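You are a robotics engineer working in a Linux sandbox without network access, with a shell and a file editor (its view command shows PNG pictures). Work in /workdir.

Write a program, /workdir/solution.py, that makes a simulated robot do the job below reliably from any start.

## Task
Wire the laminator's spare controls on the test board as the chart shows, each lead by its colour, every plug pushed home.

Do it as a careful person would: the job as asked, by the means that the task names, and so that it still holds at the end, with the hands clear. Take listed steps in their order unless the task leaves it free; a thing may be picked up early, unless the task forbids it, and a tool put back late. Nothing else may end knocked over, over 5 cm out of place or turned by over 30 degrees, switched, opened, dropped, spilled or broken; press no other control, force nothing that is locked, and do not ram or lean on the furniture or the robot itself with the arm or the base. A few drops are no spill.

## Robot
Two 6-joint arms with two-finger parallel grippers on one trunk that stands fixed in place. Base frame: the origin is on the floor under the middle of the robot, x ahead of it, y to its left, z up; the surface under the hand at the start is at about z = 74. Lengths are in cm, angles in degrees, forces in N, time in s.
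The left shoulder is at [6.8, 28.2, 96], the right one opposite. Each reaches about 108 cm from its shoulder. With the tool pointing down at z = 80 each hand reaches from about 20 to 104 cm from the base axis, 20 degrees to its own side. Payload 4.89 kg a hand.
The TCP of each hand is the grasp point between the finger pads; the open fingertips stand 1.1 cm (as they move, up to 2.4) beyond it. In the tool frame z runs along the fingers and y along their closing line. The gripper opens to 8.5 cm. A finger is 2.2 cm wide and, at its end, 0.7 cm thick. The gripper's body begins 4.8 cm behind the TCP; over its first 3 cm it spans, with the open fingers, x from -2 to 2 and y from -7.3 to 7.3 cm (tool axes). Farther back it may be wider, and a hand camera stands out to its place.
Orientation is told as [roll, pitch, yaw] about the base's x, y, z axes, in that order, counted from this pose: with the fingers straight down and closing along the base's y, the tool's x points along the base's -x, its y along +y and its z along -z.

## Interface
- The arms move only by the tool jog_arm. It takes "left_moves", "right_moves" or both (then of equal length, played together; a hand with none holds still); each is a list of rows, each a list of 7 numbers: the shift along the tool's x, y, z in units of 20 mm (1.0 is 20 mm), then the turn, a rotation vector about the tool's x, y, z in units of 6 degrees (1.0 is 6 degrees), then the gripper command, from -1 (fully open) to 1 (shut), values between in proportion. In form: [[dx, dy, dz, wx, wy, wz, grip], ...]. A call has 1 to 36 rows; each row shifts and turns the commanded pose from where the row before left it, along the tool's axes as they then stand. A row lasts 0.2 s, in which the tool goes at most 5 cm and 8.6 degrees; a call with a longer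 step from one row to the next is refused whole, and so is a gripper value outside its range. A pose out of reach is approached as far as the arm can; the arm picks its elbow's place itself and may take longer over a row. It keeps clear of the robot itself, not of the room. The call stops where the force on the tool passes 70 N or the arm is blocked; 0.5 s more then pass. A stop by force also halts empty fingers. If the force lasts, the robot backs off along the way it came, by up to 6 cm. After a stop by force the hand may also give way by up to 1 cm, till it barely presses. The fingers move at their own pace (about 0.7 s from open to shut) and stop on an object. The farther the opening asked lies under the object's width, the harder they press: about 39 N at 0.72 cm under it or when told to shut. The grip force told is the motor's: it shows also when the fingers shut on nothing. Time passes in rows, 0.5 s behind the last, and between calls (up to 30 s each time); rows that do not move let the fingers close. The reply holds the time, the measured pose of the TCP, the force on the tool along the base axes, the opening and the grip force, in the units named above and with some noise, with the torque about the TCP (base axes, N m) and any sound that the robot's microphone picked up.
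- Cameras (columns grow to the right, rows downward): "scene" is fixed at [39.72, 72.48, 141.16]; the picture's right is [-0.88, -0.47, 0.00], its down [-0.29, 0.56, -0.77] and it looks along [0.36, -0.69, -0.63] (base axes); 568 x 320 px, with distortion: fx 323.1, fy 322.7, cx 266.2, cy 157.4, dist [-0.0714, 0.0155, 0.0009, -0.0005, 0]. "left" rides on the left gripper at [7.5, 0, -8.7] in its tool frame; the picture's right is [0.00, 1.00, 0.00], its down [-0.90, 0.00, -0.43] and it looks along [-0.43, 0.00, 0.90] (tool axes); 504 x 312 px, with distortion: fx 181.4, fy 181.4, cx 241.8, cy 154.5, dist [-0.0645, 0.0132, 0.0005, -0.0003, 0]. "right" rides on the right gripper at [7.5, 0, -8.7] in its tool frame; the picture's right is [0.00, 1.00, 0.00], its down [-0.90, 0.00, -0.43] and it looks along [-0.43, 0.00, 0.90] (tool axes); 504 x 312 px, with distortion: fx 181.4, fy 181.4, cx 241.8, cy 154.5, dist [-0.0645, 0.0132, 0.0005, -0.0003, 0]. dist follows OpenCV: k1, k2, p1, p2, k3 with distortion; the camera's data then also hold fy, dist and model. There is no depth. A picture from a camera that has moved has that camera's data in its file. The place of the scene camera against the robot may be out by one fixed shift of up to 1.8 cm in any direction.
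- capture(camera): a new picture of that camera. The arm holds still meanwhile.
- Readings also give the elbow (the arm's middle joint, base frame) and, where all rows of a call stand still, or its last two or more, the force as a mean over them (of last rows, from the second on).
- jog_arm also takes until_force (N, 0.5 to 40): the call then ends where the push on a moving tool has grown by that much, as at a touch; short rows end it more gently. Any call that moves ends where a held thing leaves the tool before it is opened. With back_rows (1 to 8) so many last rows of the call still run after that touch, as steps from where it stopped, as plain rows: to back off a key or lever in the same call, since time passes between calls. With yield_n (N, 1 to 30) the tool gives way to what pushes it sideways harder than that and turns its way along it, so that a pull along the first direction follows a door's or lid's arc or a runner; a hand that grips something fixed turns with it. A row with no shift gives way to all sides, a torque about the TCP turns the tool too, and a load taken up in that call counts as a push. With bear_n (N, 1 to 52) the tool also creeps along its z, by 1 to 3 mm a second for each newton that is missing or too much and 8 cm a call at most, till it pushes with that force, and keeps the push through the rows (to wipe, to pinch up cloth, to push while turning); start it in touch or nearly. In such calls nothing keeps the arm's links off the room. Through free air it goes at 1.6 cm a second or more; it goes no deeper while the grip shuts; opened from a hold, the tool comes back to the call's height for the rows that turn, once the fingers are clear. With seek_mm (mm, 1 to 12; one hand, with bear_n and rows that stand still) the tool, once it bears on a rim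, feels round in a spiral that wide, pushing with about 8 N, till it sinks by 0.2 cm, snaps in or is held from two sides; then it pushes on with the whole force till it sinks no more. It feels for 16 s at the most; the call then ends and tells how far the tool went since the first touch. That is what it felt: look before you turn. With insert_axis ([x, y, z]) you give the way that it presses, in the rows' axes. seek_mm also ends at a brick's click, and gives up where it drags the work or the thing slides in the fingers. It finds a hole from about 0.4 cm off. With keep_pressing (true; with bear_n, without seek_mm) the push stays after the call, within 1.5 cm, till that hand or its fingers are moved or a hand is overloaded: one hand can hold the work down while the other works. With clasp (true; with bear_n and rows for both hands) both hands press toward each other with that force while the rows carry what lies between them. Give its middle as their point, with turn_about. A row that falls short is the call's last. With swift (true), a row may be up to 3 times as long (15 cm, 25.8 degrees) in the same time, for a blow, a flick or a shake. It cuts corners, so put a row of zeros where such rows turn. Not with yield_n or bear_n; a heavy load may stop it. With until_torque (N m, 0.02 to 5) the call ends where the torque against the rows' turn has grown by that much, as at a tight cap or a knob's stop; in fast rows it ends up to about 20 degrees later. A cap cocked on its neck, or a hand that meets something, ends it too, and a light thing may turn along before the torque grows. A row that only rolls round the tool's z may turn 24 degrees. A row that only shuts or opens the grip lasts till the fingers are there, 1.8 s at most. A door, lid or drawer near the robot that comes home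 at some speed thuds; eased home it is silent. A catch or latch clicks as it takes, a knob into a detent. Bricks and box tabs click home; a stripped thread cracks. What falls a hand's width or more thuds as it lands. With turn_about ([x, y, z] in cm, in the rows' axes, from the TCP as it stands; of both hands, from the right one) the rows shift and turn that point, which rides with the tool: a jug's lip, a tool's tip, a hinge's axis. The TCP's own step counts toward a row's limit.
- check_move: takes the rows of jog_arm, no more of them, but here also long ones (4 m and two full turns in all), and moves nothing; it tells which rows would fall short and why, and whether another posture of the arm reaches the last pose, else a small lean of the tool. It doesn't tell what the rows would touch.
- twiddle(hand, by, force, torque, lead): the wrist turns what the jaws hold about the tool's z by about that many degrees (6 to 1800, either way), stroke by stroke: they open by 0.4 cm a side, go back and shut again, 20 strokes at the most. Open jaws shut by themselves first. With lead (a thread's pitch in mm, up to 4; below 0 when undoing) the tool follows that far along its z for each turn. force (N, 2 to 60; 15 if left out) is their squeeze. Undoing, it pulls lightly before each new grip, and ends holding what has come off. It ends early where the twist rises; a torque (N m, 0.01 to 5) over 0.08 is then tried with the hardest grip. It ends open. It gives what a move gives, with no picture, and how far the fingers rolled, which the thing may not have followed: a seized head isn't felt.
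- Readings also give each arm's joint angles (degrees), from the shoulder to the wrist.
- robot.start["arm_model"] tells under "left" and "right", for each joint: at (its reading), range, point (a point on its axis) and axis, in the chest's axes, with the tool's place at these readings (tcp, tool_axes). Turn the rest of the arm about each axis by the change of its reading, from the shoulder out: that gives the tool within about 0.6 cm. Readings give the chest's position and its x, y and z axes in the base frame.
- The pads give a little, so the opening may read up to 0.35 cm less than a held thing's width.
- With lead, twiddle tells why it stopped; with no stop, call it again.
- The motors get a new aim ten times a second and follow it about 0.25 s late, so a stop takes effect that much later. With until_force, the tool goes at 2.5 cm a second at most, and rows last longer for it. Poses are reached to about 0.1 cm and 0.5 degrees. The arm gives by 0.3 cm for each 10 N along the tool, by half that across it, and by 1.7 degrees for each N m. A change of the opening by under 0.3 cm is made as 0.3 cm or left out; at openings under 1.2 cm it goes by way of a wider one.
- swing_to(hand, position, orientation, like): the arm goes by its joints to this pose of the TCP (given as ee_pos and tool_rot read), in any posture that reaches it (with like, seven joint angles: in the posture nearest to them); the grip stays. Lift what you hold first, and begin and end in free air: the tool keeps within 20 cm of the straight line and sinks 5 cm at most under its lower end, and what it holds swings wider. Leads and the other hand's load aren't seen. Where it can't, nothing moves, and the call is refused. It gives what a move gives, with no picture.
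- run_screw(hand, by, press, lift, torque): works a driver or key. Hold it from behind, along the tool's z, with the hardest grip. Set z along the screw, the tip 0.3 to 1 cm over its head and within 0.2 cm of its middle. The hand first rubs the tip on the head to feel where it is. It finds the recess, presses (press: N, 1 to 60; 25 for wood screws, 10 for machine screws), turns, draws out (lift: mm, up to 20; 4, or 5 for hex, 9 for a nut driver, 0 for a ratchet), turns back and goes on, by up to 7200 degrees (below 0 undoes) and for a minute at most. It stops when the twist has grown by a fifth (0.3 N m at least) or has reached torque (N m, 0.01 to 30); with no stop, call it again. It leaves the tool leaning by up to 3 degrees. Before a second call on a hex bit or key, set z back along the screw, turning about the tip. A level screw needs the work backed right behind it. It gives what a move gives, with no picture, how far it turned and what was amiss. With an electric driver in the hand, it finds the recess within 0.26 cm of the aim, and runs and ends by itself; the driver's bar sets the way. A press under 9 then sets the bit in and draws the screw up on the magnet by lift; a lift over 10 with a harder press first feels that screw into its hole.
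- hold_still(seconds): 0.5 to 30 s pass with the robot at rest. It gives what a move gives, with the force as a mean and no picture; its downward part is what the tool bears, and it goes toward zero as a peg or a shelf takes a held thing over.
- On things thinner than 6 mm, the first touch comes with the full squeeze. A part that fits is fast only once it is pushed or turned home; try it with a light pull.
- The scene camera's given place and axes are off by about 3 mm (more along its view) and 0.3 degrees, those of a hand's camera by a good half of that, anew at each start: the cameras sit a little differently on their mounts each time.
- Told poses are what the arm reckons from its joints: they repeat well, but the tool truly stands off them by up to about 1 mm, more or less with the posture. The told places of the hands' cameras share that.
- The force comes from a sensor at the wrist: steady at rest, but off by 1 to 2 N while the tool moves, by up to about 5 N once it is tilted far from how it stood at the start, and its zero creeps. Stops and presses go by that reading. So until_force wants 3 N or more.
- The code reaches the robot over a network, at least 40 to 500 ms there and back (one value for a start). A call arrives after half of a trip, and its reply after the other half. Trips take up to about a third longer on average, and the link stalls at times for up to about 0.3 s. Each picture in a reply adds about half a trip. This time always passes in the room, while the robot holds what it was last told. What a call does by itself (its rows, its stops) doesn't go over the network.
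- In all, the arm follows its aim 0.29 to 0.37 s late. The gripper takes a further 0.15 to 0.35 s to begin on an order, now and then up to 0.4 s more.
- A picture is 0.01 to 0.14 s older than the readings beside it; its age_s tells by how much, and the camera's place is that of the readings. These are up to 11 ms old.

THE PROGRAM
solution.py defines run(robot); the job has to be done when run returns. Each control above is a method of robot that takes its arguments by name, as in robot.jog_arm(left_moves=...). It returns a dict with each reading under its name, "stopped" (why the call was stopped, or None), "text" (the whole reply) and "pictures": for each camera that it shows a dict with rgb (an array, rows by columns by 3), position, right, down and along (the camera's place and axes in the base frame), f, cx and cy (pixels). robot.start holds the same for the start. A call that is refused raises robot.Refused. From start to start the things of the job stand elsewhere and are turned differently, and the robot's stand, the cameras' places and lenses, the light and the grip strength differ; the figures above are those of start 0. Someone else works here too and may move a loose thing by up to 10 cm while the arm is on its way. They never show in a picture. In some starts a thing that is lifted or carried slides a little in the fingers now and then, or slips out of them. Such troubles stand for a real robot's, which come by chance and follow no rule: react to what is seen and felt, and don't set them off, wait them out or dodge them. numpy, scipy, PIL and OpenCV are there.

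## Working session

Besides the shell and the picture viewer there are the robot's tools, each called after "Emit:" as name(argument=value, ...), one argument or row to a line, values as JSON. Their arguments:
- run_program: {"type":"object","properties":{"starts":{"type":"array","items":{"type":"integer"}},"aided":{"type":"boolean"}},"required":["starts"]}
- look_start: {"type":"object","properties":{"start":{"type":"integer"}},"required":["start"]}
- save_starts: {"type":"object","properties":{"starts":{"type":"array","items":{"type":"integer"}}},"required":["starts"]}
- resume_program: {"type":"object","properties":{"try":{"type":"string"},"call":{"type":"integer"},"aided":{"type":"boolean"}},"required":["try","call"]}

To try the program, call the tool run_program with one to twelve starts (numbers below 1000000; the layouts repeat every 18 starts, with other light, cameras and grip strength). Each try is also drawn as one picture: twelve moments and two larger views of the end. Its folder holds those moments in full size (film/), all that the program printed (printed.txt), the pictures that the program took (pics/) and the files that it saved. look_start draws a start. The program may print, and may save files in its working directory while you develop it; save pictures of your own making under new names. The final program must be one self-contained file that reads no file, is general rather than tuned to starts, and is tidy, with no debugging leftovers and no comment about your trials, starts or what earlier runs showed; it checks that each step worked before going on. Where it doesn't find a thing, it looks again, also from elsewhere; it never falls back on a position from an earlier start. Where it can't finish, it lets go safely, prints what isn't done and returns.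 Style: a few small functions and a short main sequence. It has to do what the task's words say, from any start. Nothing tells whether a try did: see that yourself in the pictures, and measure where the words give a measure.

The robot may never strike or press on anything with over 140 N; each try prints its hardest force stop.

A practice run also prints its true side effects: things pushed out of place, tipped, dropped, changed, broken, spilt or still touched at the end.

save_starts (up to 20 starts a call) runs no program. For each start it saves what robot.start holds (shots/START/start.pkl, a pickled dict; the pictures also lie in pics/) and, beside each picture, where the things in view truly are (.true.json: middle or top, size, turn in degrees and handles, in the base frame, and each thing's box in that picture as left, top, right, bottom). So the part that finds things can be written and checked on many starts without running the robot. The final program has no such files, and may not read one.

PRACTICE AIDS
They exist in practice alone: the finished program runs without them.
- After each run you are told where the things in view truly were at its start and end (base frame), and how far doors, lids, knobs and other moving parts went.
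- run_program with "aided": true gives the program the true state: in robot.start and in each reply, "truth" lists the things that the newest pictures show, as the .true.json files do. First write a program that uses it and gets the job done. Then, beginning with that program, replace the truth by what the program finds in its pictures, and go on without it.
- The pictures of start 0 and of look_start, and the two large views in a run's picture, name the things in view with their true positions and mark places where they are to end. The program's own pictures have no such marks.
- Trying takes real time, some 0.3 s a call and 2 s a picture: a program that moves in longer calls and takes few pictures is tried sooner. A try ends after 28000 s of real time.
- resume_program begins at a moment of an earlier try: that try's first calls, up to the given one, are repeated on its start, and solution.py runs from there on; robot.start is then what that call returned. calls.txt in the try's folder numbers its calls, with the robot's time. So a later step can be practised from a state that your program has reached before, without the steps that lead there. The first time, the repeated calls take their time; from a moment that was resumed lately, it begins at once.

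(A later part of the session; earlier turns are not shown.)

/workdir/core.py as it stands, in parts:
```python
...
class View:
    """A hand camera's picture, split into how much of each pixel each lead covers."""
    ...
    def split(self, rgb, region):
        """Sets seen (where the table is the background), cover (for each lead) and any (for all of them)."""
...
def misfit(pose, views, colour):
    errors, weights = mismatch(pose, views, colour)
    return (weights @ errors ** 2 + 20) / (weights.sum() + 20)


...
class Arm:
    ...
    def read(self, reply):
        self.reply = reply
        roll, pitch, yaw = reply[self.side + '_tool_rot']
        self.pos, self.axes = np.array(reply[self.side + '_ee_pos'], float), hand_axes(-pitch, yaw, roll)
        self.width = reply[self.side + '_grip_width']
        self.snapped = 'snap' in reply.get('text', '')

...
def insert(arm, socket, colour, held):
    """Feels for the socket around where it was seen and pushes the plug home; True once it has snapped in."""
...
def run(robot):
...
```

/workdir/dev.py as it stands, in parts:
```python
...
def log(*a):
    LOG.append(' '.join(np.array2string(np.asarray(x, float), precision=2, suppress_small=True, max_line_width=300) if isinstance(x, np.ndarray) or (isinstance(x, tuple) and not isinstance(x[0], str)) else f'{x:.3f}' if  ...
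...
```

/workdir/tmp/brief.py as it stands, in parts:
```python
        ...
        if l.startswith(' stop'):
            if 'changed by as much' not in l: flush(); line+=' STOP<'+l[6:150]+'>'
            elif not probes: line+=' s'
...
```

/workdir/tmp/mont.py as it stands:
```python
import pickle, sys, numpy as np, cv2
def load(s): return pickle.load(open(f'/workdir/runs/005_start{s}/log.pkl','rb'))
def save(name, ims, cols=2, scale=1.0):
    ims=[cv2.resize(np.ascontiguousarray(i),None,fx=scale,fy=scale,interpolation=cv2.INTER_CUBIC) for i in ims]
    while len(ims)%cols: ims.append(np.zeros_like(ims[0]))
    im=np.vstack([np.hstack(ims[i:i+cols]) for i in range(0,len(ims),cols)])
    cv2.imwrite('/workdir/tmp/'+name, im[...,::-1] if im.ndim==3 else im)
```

```bash
cd /workdir; sed -i "s/line+=' STOP<'+l\[6:150\]+'>'/line+=' STOP<'+l.split('): ')[1][:38]+l[l.rindex('['):]+'>'/" tmp/brief.py; python tmp/brief.py 007_start0 007_start1 007_start5 007_start12 | cut -c1-250 | grep -v 'P19 0 0 \[0.[123]' | awk '/=====/{print;next} /FAIL|STOP|w0\.|P[2-9]/{print;next} !/plug/{print}' | cut -c1-215; ls runs/007_start2/pics | sed -n '1,12p'; grep -n -A3 '271 N' runs/007_start2/log.txt | cut -c1-330
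```

```text
===== 007_start0

purple1 t74 #10 plug [73.43 22.06 74.96 -102.31 -0.59] [0. 0.] dz0.06 w1.41 s P2 0 0 [-0.08 0.01 0.04] .3 90 [0.71 -0.04 0.2] push28:1.53!
orange1 t386 #40 plug [79.71 7.64 74.9 30. 0.2] [1.04 0.94] s dz0.95 w0.00
orange1 t406 #46 plug [79.85 7.67 74.82 29.46 0.34] [0.74 0.65] s dz1.18 w0.00
orange1 t428 #52 plug [79.88 7.68 74.84 29.67 -0.02] [0.68 0.59] s dz1.14 w0.00
orange1 t449 #58 plug [79.9 7.82 74.81 30.52 0.05] [0.78 0.65] s dz1.17 w0.00
orange1 t471 #64 plug [79.96 7.86 74.8 30.48 -0.04] [0.56 0.45] s dz1.18 w0.00
orange1 t493 #70 plug [79.99 7.93 74.81 30.8 0.01] [0.52 0.45] s dz1.16 w0.00
red2 t657 #82 plug [78.71 24.48 75.38 -11.7 -1.61] [0. 0.92] dz0.03 w1.41 s P19 0 0 [-0.14 0.03 -0.05] .. .6 330 [-0.11 0.54 -0.31] FAIL counter power s
red1 t856 #94 plug [78.67 19.43 74.79 -99.37 0.37] [0. 1.79] s dz1.06 w0.00
red1 t1007 #106 plug [78.49 13.45 74.9 -44.1 -0.27] [0. 1.98] dz0.04 w1.37 s P2 0 0 [0.1 -0.05 0.13] .3 90 [0.41 -0.03 0.28] push28:1.04!
white2 t1314 #165 plug [77.81 -12.7 74.89 -61.12 0.2] [0.04 5.12] s dz0.98 w0.22
white2 t1338 #171 plug [78.68 -12.43 75. -59.16 -0.38] [0.44 0.3] dz-0.07 w1.37 s FAIL relay line s
white2 t1376 #177 plug [77.97 -11.64 74.86 -17.17 0.02] [0. 0.12] dz-0.02 w1.41 s FAIL relay line s
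white2 t1410 #183 plug [78. -11.33 74.91 -13.14 0.02] [0. 0.13] dz0.11 w1.37 s FAIL relay line s
white2 t1442 #189 plug [78.1 -11.21 74.86 -12.3 0.32] [0. 0.65] dz0.13 w1.37 s FAIL relay line s
white2 t1476 #195 plug [77.76 -11.37 74.86 -11.16 0.14] [0. 0.65] dz0.09 w1.37 s FAIL relay line s
white2 t1509 #201 plug [77.88 -11.22 74.88 -8.92 0.27] [0. 0.75] dz0.06 w1.41 s FAIL relay line s
white2 t1543 #207 plug [77.89 -11.09 74.86 -8.02 0.35] [0. 0.9] dz0.09 w1.37 s FAIL relay line s
green2 t1665 #225 plug [71.18 -37.17 74.75 -5.35 0.2] [0.02 0.21] dz-0.05 w1.41 s FAIL heater probe s
green2 t1693 #231 STOP<the arm was blocked (forearm on someth[71.82 -45.25 85.48] 2.770> plug [73.66 -44.83 74.72 -24.03 -0.18] [0. 0.] dz0.03 w1.41 STOP<the arm was blocked (forearm on someth[77.43 -44.03 110.01] 1
green2 t1737 #237 STOP<the arm was blocked (forearm on someth[69.35 -39.41 85.85] 2.850> STOP<the arm was blocked (forearm on someth[70.36 -39.37 85.87] 2.850> STOP<the arm was blocked; the commanded pos[71.54 -40.4
green2 t1760 #243 STOP<the arm was blocked (forearm on someth[80.6 -42.52 91.51] 2.810> STOP<the arm was blocked (forearm on someth[79.9 -42.57 91.46] 2.810> STOP<the arm was blocked (forearm on someth[72.72 -41.9 8
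green2 t1784 #249 STOP<the arm was blocked (forearm on someth[80.49 -43.53 91.54] 2.810> STOP<the arm was blocked (forearm on someth[80.3 -42.38 91.53] 2.810> STOP<the arm was blocked; the commanded pos[73.26 -42.04
green2 t1809 #255 STOP<the arm was blocked (forearm on someth[80.47 -43.48 91.51] 2.810> STOP<the arm was blocked (forearm on someth[80.24 -42.33 91.49] 2.810> STOP<the arm was blocked; the commanded pos[72.4 -41.7 
green2 t1831 #261 STOP<the arm was blocked (forearm on someth[80.42 -43.46 91.54] 2.810> STOP<the arm was blocked (forearm on someth[80.22 -42.39 91.42] 2.810> STOP<the arm was blocked (forearm on someth[72.56 -41.8
green2 t1856 #267 STOP<the arm was blocked (forearm on someth[80.52 -43.45 91.62] 2.810> STOP<the arm was blocked (forearm on someth[80.28 -42.38 91.56] 2.810> STOP<the arm was blocked; the commanded pos[73. -41.83 
===== 007_start1

orange2 t216 #28 plug [81.87 13.95 74.91 5.58 1.1] [0. 0.] dz0.06 w1.40 s P2 0 0 [-0.05 -0.05 -0.03] .3 90 [0.57 0.04 0.28] push28:1.5!
yellow1 t520 #70 plug [73.35 -15.56 74.9 -106.76 -0.06] [0.64 0.34] dz0.1 w1.35 s P2 0 0 [-0.19 0.07 -0.1] .3 90 [0.79 -0.01 0.26] push28:2.01!
white2 t566 #76 plug [82.56 -13.39 74.83 -33.59 -0.15] [0. 0.] dz0.04 w1.40 s FAIL power unit C
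white2 t603 #82 plug [77.98 -12.81 74.91 -1.37 0.16] [0. 0.11] dz0.15 w1.35 s FAIL power unit C s
white1 t699 #94
white1 t713 #100
white1 t729 #106 plug [75.96 -14.62 75.82 -52.53 -1.87] [0.29 0.] dz0.07 w1.35 s P4 0 0 [-0.34 -0.01 -0.04] .. .3 30 [0.76 0.28 0.29] push28:1.46 s push40:1.51 P1 .3 210 [0.94 -0.33 -0.14] push28:1.46 s push40:1.51 
white1 t979 #112
white1 t985 #115
green2 t1091 #130 plug [75.78 -38.21 74.77 -25.85 -0.1] [0. 0.16] dz0.07 w1.40 s FAIL thermostat probe
===== 007_start5

blue1 t675 #34 plug [77.64 32.89 74.75 -41.78 0.32] [0. 0.] dz0.11 w1.40 s P9 0 0 [-0.11 -0.29 0.01] .. .6 30 [0.93 0.23 0.39] push28:1.83!
orange2 t882 #46 plug [78.66 -2.19 75.14 9.33 -2.17] [0. 0.] dz-0.01 w1.35 s P19 0 0 [-0.12 -0.01 -0.08] .. .6 330 [-0.14 0.49 -0.38] FAIL thermostat power s
orange1 t1075 #58 plug [72.26 10.68 74.84 99.24 0.28] [0.24 0.] dz0. w1.40 s P19 0 0 [-0.05 0.01 -0.] .. .6 330 [-0.08 0.47 -0.26] FAIL power unit B s
orange1 t1193 #64 plug [78.72 7.86 74.91 43.86 0.66] [0.13 1.33] dz0.03 w1.40 s P19 0 0 [-0.04 -0.03 -0.04] .. .6 330 [-0.01 0.44 -0.24] FAIL power unit B s
orange1 t1308 #70 plug [78.4 8.46 74.91 43.21 0.54] [0.14 1.06] dz0.02 w1.35 s P19 0 0 [-0.05 -0.04 0.05] .. .6 330 [-0.06 0.51 -0.25] FAIL power unit B s
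white1 t1919 #129 plug [75.16 -7.85 74.9 -45.57 0.19] [0. 0.19] dz0.01 w1.40 s P2 0 0 [0.21 0. 0.03] .3 90 [0.42 0. 0.22] push28:0.91!
black2 t1958 #135 plug [72.08 -29.88 74.75 -32.93 0.01] [2.24 2.89] s dz1.19 w0.00
black2 t1979 #141 plug [72.02 -29.97 74.77 -32.16 0.2] [1.96 2.78] s dz1.21 w0.00
black2 t2002 #147 plug [72.08 -29.99 74.69 -31.77 0.06] [2. 2.93] s dz1.22 w0.00
black2 t2022 #153 plug [72.13 -30.03 74.63 -31.71 0.3] [2. 2.91] s dz1.2 w0.00
black2 t2043 #159 plug [72.05 -30.07 74.71 -31.33 0.14] [1.77 2.68] s dz1.19 w0.00
black2 t2063 #165 plug [72.09 -30.08 74.63 -31.24 0.25] [1.67 2.68] s dz1.2 w0.00
black2 t2087 #171 plug [72.04 -30.07 74.63 -31.14 -0.03] [1.63 2.6] s dz1.2 w0.00
black2 t2107 #177 plug [72.05 -30.07 74.68 -31.31 -0.1] [1.8 2.71] s dz1.17 w0.00
===== 007_start12

purple2 t20 #4 plug [73.02 34.96 74.92 -6.01 0.45] [0.01 0.01] dz-0.02 w1.40 s P2 0 0 [-0.04 -0.02 -0.06] .3 90 [0.87 0. 0.18] push28:1.96!
purple1 t89 #10 plug [74.24 22.85 74.99 -102.22 -0.09] [0. 0.] dz-0.11 w1.35 s P2 0 0 [-0.03 0.05 -0.03] .3 90 [0.78 0.03 0.28] push28:1.76!
blue2 t136 #16 plug [82.21 31.37 74.82 -36.74 0.29] [0. 3.33] s dz1.13 w0.28
blue2 t159 #22 plug [82.37 31.59 74.86 -30.27 0.1] [0.05 2.75] dz0.31 w1.40 s P1 0 0 [0.38 -0.06 0.02] push28:1.95 s push40:2. P1 .3 90 [1.35 -0.09 0.29] push28:1.96 s push40:2.03 P1 .3 270 [1.4 -0.02 -0.31] push28:
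orange2 t671 #52 plug [70.42 -3.6 75.15 -93.25 -0.92] [1.06 0.69] dz-0.01 w1.35 s P19 0 0 [-0.16 0.05 -0.03] .. .6 330 [-0.16 0.5 -0.27] FAIL thermostat power s
orange2 t825 #58 plug [72.55 6.59 74.87 81.58 -0.66] [1.32 0.] dz0.04 w1.40 s P19 0 0 [-0.15 0.01 -0.02] .. .6 330 [-0.11 0.5 -0.28] FAIL power unit B s
orange2 t981 #64 plug [71.11 -0.41 75.12 -56.86 -1.51] [0.58 0.01] dz-0.03 w1.40 s P19 0 0 [-0.1 0.01 -0.06] .. .6 330 [-0.06 0.49 -0.28] FAIL thermostat power s
orange2 t1136 #70 plug [71.03 9.38 75.04 56.04 -0.13] [0.34 0.38] dz0.03 w1.35 s P19 0 0 [-0.17 0.01 -0.06] .. .6 330 [-0.13 0.54 -0.28] FAIL power unit B s
orange2 t1292 #76 plug [71.97 -1.15 75.22 -47.86 -0.05] [0.74 0.] dz-0.05 w1.35 s P19 0 0 [-0.1 0.02 -0.04] .. .6 330 [-0.12 0.49 -0.29] FAIL thermostat power s
orange2 t1447 #82 plug [70.81 8.97 75.2 59.79 -1.53] [0.01 0.34] dz-0.04 w1.40 s P19 0 0 [-0.11 -0.04 -0.06] .. .6 330 [-0.11 0.54 -0.28] FAIL power unit B s
yellow1 t1790 #116 plug [74.96 -9.88 74.89 40.41 -0.31] [0.23 0.] s dz0.93 w0.00
yellow1 t1814 #122 plug [74.77 -9.43 74.89 51.98 0.07] [0. 0.] dz0.04 w1.40 s P2 0 0 [-0.09 0.05 0.09] .3 90 [0.58 -0. 0.2] push28:1.6!
white2 t1858 #128 plug [75.5 -18.03 74.84 18.32 -0.31] [0.17 0.14] dz-0.08 w1.40 s FAIL power unit C
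white1 t1952 #140 plug [75.32 -14.59 74.98 -55.85 -0.09] [0. 0.] dz0.02 w1.35 s P19 0 0 [-0.17 -0.01 -0.04] .. .6 330 [-0.16 0.51 -0.25] FAIL relay line s
white1 t2085 #146 plug [78.02 -18.35 74.9 -34.95 -0.01] [0. 0.] dz0.02 w1.35 s P2 0 0 [0.02 -0. 0.08] .3 90 [0.39 -0.03 0.27] push28:1.49!
black1 t2189 #158 STOP<the arm was blocked (forearm on someth[80.16 -43.68 91.5] 2.750> plug [73.09 -40.28 74.64 -98.57 -0.08] [0. 0.] dz-0.02 w1.40 s P1 0 0 [0.39 0.02 0.03] push28:1.07!
000_left.json
000_left.png
000_right.json
000_right.png
000_scene.json
000_scene.png
007_left.json
007_left.png
010_left.json
010_left.png
012_left.json
012_left.png
285:    stop stopped in row 1 (left hand): the force on the tool passed its limit at 271 N (the readings are from after the stop); the commanded pose is now the measured one [82.68 34.04 77.98] 0.280
286-  shut [ 0.12 -0.18  1.  ] 0.280
287-blue ['counter feeler'] 638.600
288-    pic 52
```

```bash
cd /workdir/tmp; cat > rl.py <<'E'
import sys,time,glob,pickle; sys.path.insert(0,'/workdir')
import numpy as np, cv2, core
from mont import save
core.log=lambda *a:None
from core import *
np.set_printoptions(precision=2,suppress=True,linewidth=200)
_c={}
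def pics(run):
    if run not in _c:
        P=pickle.load(open(f'/workdir/runs/{run}/pics.pkl','rb'))
        F=[f for f in sorted(glob.glob(f'/workdir/runs/{run}/pics/*.png'),key=lambda f:int(f.split('/')[-1].split('_')[0])) if '/000_' not in f]
        _c[run]=(P,F)
    return _c[run]
def pic(run,i):
    P,F=pics(run); side,p,mount,board=P[i]
    return {**p,'rgb':cv2.imread(F[i])[...,::-1].copy()},mount,board
def view(run,i):
    p,mount,board=pic(run,i); return View(p,mount,np.inf if board is None else board[0])
def img(run,i,label=True):
    im=np.ascontiguousarray(pic(run,i)[0]['rgb'][::-1,::-1])
    if label: cv2.putText(im,f'{run[4:]} #{i}',(3,12),0,0.4,(255,255,0))
    return im
PAL=dict(blue=(40,90,255),purple=(170,40,230),red=(255,30,30),orange=(255,140,0),yellow=(255,255,0),green=(0,220,0),white=(255,255,255),black=(0,255,255))
def paint(v):
    im=v.seen[...,None]*np.array([45,45,45.])
    for c in PAL: im=im+v.cover[c][...,None]*np.array(PAL[c])
    return np.clip(im,0,255).astype(np.uint8)[::-1,::-1]
E
python -c "
from rl import *
print([ (len(pics(r)[0]),len(pics(r)[1])) for r in ('007_start0','007_start2')])
L=[('007_start0',15),('007_start0',45),('007_start0',182),('007_start12',57),('007_start12',63),('007_start12',21),('007_start2',33),('007_start2',51),('007_start1',81),('007_start1',111),('007_start10',93),('007_start10',105)]
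save('a.png',[img(r,i) for r,i in L],3,1.2)
"
```

```text
[(277, 277), (269, 269)]
```

View /workdir/tmp/a.png

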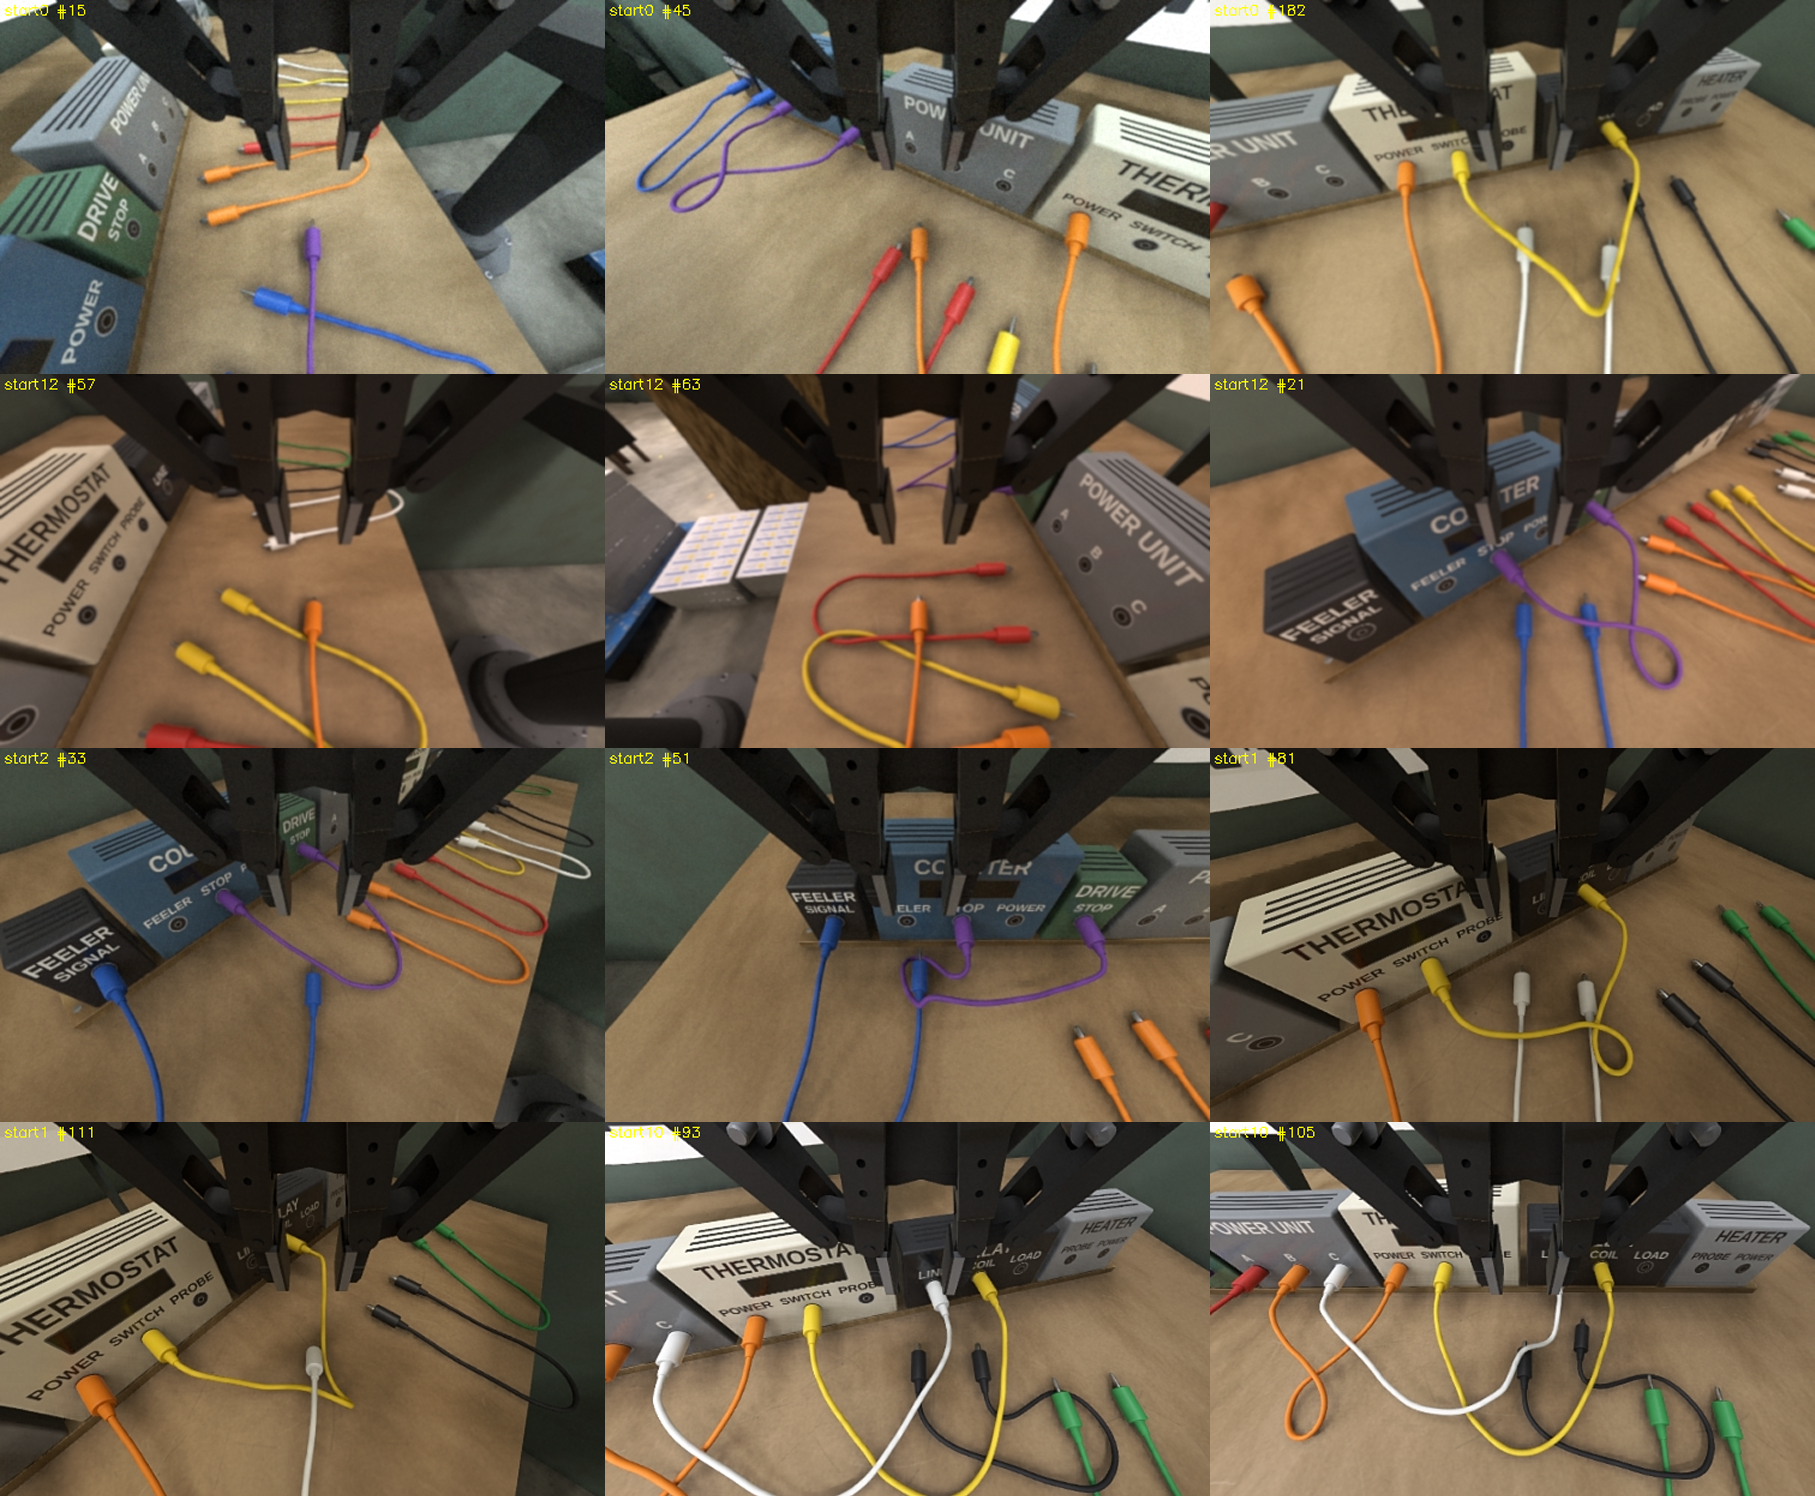

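```bash
cd /workdir; ls -l --time-style=full-iso runs/007_*/log.txt runs/007_*/film.png runs/007_*/pics/007_left.png | awk '{print $7,$9}'; python - <<'E'
import re,numpy as np
for s in (0,1,2,5,12):
    L=open(f'/workdir/runs/007_start{s}/log.txt').read().split('\n'); cur=[];head=''
    for l in L:
        if l.startswith('  plug'): head=l[7:55]
        if l and l[0]!=' ': name=l.split()[0]
        if l.startswith('  probe'): cur.append([float(x) for x in l.split('[')[1].split(']')[0].split()])
        if l.startswith('  FAILED') or l.startswith('  shut'):
            if len(cur)==19:
                c=np.array(cur); m=np.median(c[:,0]); o=np.argsort(-c[:,0])[:3]
                print(s,name,re.sub(' +',' ',head),'miss',m,[tuple(np.round(c[i]-[m,0,0],2).tolist()) for i in o[:2]])
            cur=[]
E
cd tmp; python -c "
from rl import *
for run,i,c,p in (('007_start12',55,'orange',[70.42,-3.6,75.15,-93.25,-0.92]),('007_start12',61,'orange',[72.55,6.59,74.87,81.58,-0.66]),('007_start0',13,'purple',[73.43,22.06,74.96,-102.31,-0.59]),('007_start0',85,'red',[78.71,24.48,75.38,-11.7,-1.61]),('007_start1',109,'white',[75.96,-14.62,75.82,-52.53,-1.87]),('007_start1',31,'orange',[81.87,13.95,74.91,5.58,1.1])):
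    V=[view(run,i+k) for k in range(3)]
    print(run,i,np.array([1000*misfit(np.r_[p[:4],q],V,c) for q in range(-20,21,4)]))
"
```

```text
00:00:00.000000000 runs/007_start0/film.png
04:45:45.561352650 runs/007_start0/log.txt
00:00:00.000000000 runs/007_start0/pics/007_left.png
00:00:00.000000000 runs/007_start1/film.png
04:18:24.516638525 runs/007_start1/log.txt
00:00:00.000000000 runs/007_start1/pics/007_left.png
00:00:00.000000000 runs/007_start10/film.png
04:10:56.056037181 runs/007_start10/log.txt
00:00:00.000000000 runs/007_start12/film.png
05:12:43.390830351 runs/007_start12/log.txt
00:00:00.000000000 runs/007_start2/film.png
05:41:15.228481062 runs/007_start2/log.txt
00:00:00.000000000 runs/007_start2/pics/007_left.png
00:00:00.000000000 runs/007_start5/film.png
05:17:46.208666913 runs/007_start5/log.txt
00:00:00.000000000 runs/007_start5/pics/007_left.png
0 orange [73.57 10.54 74.77 52.8 -0.32] [0.58 0.43] miss -0.17 [(0.4, -0.02, -0.27), (0.39, -0.04, -0.03)]
0 red [77.31 2.69 74.77 -1.77 0.02] [0. 0.] miss -0.09 [(0.4, -0.08, -0.05), (0.31, -0.12, 0.12)]
0 red [ 78.71 24.48 75.38 -11.7 -1.61] [0. 0.92] miss -0.13 [(0.02, -0.29, -0.48), (0.02, -0.26, 0.55)]
0 red [ 78.98 18.79 74.79 -92.91 -0.64] [0. 1.08] miss -0.05 [(0.36, -0.02, -0.01), (0.36, 0.03, 0.15)]
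1 white [ 75.96 -14.62 75.82 -52.53 -1.87] [0.29 0. ] miss 0.89 [(0.07, 0.56, 0.06), (0.06, -0.3, -0.5)]
2 blue [ 74.91 30.84 74.74 -48.82 0.33] [0. 1.63] miss 1.37 [(0.09, 0.23, 0.22), (0.09, 0.63, -0.01)]
2 orange [77.42 15.87 74.8 11.02 0.42] [0. 0.] miss -0.11 [(0.4, 0.06, 0.04), (0.35, 0.02, -0.0)]
2 orange [73.19 7.3 74.84 91.6 -0.17] [0. 1.22] miss -0.12 [(0.35, -0.03, 0.06), (0.32, -0.01, 0.19)]
2 orange [83. 6.68 74.76 38.25 0.19] [0. 0.] miss -0.02 [(0.34, -0.0, 0.04), (0.34, 0.02, 0.17)]
2 red [ 74.95 17.93 74.75 -103.43 0.3 ] [0. 0. miss -0.12 [(0.35, -0.03, 0.13), (0.33, 0.04, 0.0)]
2 red [ 77.86 13.15 74.78 -55.65 0.17] [0. 0.] miss -0.07 [(0.33, -0.01, 0.13), (0.33, 0.03, -0.05)]
2 red [ 77.9 13.18 74.75 -52.77 0.11] [0. 0.] miss -0.03 [(0.32, 0.04, 0.11), (0.31, -0.0, 0.14)]
2 red [ 77.91 13.22 74.77 -51.29 0.43] [0. 0.] miss -0.08 [(0.33, 0.01, 0.05), (0.33, 0.04, 0.18)]
2 red [ 78.13 13.47 74.74 -49.84 -0.02] [0. 0.] miss -0.04 [(0.34, 0.06, 0.14), (0.33, 0.03, 0.03)]
2 red [ 78.06 13.36 74.79 -49.79 0.07] [0. 0.] miss -0.09 [(0.36, -0.0, 0.07), (0.36, -0.01, 0.24)]
2 red [ 78.2 13.39 74.71 -49.06 0.08] [0. 0.] miss -0.05 [(0.37, 0.01, 0.14), (0.35, 0.06, 0.12)]
2 black [ 72.23 -26.87 74.69 -11.28 -0.44] [0. 0.] miss -0.03 [(0.33, 0.08, 0.15), (0.32, 0.08, -0.0)]
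2 black [ 75.36 -31.25 74.82 96.71 -1.25] [0. 0.] miss -0.05 [(0.31, 0.08, 0.09), (0.26, 0.11, 0.23)]
5 blue [ 72.55 30.22 74.83 -57. 0.17] [0. 2.85] miss 1.4 [(0.1, -0.42, 0.41), (0.08, -0.05, -0.28)]
5 blue [ 77.69 33.79 74.76 -34.15 -0.15] [0. 0.] miss 1.39 [(0.04, 0.3, -0.17), (0.03, -0.28, -0.14)]
5 orange [ 80.2 14.63 74.8 -22.29 1.09] [0. 0.] miss -0.1 [(0.35, 0.13, 0.09), (0.34, 0.05, 0.0)]
5 orange [78.66 -2.19 75.14 9.33 -2.17] [0. 0.] miss -0.12 [(0.24, 0.07, 0.53), (0.24, 0.13, 0.57)]
5 orange [72.26 10.68 74.84 99.24 0.28] [0.24 0. ] miss -0.08 [(0.34, 0.07, 0.22), (0.33, -0.01, 0.19)]
5 orange [78.72 7.86 74.91 43.86 0.66] [0.13 1.33] miss -0.01 [(0.33, 0.07, 0.24), (0.32, 0.0, 0.33)]
5 orange [78.4 8.46 74.91 43.21 0.54] [0.14 1.06] miss -0.07 [(0.33, 0.01, 0.37), (0.3, 0.14, 0.42)]
5 orange [78.44 8.62 74.88 31.27 0.28] [0.25 0.93] miss -0.07 [(0.38, -0.02, 0.22), (0.37, 0.05, 0.22)]
5 orange [78.4 8.66 74.82 31.54 0.12] [0.12 0.66] miss -0.07 [(0.37, -0.01, 0.03), (0.36, 0.11, 0.14)]
12 orange [77.26 18.68 74.77 29.14 0.39] [0. 0.] miss -0.09 [(0.37, 0.06, 0.09), (0.34, 0.08, -0.08)]
12 orange [ 72.31 -4.62 74.8 -51.24 0.17] [0.71 0.37] miss -0.11 [(0.42, -0.01, 0.19), (0.4, -0.01, -0.01)]
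12 orange [ 70.42 -3.6 75.15 -93.25 -0.92] [1.06 0.69] miss -0.16 [(0.29, 0.06, 0.48), (0.29, 0.12, 0.47)]
12 orange [72.55 6.59 74.87 81.58 -0.66] [1.32 0. ] miss -0.11 [(0.32, 0.03, 0.28), (0.29, 0.1, 0.26)]
12 orange [ 71.11 -0.41 75.12 -56.86 -1.51] [0.58 0.01] miss -0.08 [(0.28, 0.13, 0.45), (0.27, 0.02, 0.42)]
12 orange [71.03 9.38 75.04 56.04 -0.13] [0.34 0.38] miss -0.13 [(0.37, 0.03, 0.34), (0.32, 0.1, 0.28)]
12 orange [ 71.97 -1.15 75.22 -47.86 -0.05] [0.74 0. ] miss -0.1 [(0.26, 0.15, 0.62), (0.25, 0.06, 0.59)]
12 orange [70.81 8.97 75.2 59.79 -1.53] [0.01 0.34] miss -0.11 [(0.27, 0.04, 0.59), (0.27, 0.13, 0.56)]
12 white [ 75.32 -14.59 74.98 -55.85 -0.09] [0. 0.] miss -0.17 [(0.45, 0.02, 0.32), (0.02, -0.45, 0.22)]
007_start12 55 [74.9  58.23 46.31 40.63 39.86 43.16 49.73 58.11 67.15 76.73 86.38]
007_start12 61 [64.59 50.11 39.79 34.03 32.42 34.11 39.14 45.9  54.58 63.58 72.97]
007_start0 13 [46.22 31.3  20.34 13.55 10.99 12.65 17.52 24.72 33.15 42.09 51.42]
007_start0 85 [24.33 18.94 21.24 28.45 38.37 49.25 59.65 70.34 77.66 85.   90.74]
007_start1 109 [ 79.03  85.43  95.64 106.56 116.91 125.32 131.55 136.22 139.41 140.62 141.97]
007_start1 31 [77.19 59.19 44.43 33.24 25.24 20.75 19.78 21.92 27.22 34.33 43.63]
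```

```bash
cd /workdir; python tmp/brief.py 007_start5 007_start12 | grep '^blue' | cut -c1-260; grep -h 'landing\|FAILED' runs/007_start5/log.txt | sed -n '2,6p'; grep -h 'landing\|FAILED' runs/007_start12/log.txt | sed -n '2,5p'; cd tmp; python -c "
from rl import *
L=[('007_start5',i) for i in (21,27,29,33,35,39)]+[('007_start12',i) for i in (27,29,33)]
save('a.png',[img(r,i) for r,i in L],3,1.2)
import pickle; s=pickle.load(open('/workdir/shots/0/start.pkl','rb')); print(s['arm_model']['right'])
"
```

```text
blue2 t102 #16 plug [76.92 32.33 74.79 10.29 0.24] [0. 0.] dz-0.06 w1.40 s P1 0 0 [0.9 -0.02 -0.02] push28:1.45!
blue1 t154 #22 plug [72.55 30.22 74.83 -57. 0.17] [0. 2.85] dz-0.04 w1.40 s P1 0 0 [0.88 0.01 0.02] push28:1.21 s push40:1.98 s P1 .3 90 [0.78 0.03 0.35] push28:0.79 s push40:1.82 P1 .3 270 [1.48 -0.05 -0.28] push28:1.81 s push40:1.85 P1 .3 30 [1.35 0.24 0.21]
blue1 t412 #28 plug [77.69 33.79 74.76 -34.15 -0.15] [0. 0.] dz0.01 w1.40 s P1 0 0 [0.91 -0. 0.04] push28:1.21 s push40:1.96 s P1 .3 90 [0.74 -0.03 0.28] push28:0.77 s push40:1.97 P1 .3 270 [1.29 -0.11 -0.25] push28:1.95 s push40:1.98 P1 .3 30 [1.39 0.24 0.22]
blue1 t675 #34 plug [77.64 32.89 74.75 -41.78 0.32] [0. 0.] dz0.11 w1.40 s P9 0 0 [-0.11 -0.29 0.01] .. .6 30 [0.93 0.23 0.39] push28:1.83!
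blue2 t136 #16 plug [82.21 31.37 74.82 -36.74 0.29] [0. 3.33] s dz1.13 w0.28
blue2 t159 #22 plug [82.37 31.59 74.86 -30.27 0.1] [0.05 2.75] dz0.31 w1.40 s P1 0 0 [0.38 -0.06 0.02] push28:1.95 s push40:2. P1 .3 90 [1.35 -0.09 0.29] push28:1.96 s push40:2.03 P1 .3 270 [1.4 -0.02 -0.31] push28:1.97 s push40:2.02 STOP<the held thing left t
blue2 t253 #28 plug [73.78 29.47 74.85 -62.08 0.25] [0. 0.96] dz0.06 w1.40 s P1 0 0 [0.89 -0.03 -0.01] push28:2.01!
blue1 t313 #34 plug [75.08 33.45 74.78 -115.12 0.06] [0. 0.] dz-0.06 w1.40 s P1 0 0 [0.85 -0.05 -0.] push28:1.88!
  landing ('feeler signal', np.float64(31.687296452886237)) 0.000
  FAILED counter feeler
  FAILED counter feeler
  landing ('thermostat power', np.float64(11.887306954041792)) 0.745
  FAILED thermostat power
  landing ('feeler signal', np.float64(31.698784143976916)) 0.000
  FAILED feeler signal
  landing ('feeler signal', np.float64(31.698784143976916)) 0.000
  landing ('power unit B', np.float64(-6.90120505853576)) 0.626
{'at': [12.79, 12.68, 0.0, 86.29, 99.0, 89.93, 12.82], 'range': [[-170.0, 170.0], [-95.0, 112.0], [0.0, 0.0], [2.0, 164.0], [-66.0, 273.0], [-170.0, 170.0], [-175.0, 175.0]], 'point': [[6.0, -42.0, 0.0], [2.94, -28.54, 0.0], [2.94, -28.54, 0.0], [14.94, -39.25, 41.46], [52.7, -30.68, 35.36], [49.89, -18.29, 35.36], [59.64, -16.07, 25.36]], 'axis': [[0.0, 0.0, 1.0], [-0.2214, 0.9752, 0.0], [0.0, 0.0, 0.0], [-0.2214, 0.9752, 0.0], [0.2214, -0.9752, 0.0], [-0.9752, -0.2214, -0.0006], [0.0003, 0.0014, -1.0]], 'slides': [False, False, False, False, False, False, False], 'tcp': [59.65, -16.05, 11.16], 'tool_axes': [[-1.0, 0.0005, -0.0003], [0.0005, 1.0, 0.0014], [0.0003, 0.0014, -1.0]]}
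```

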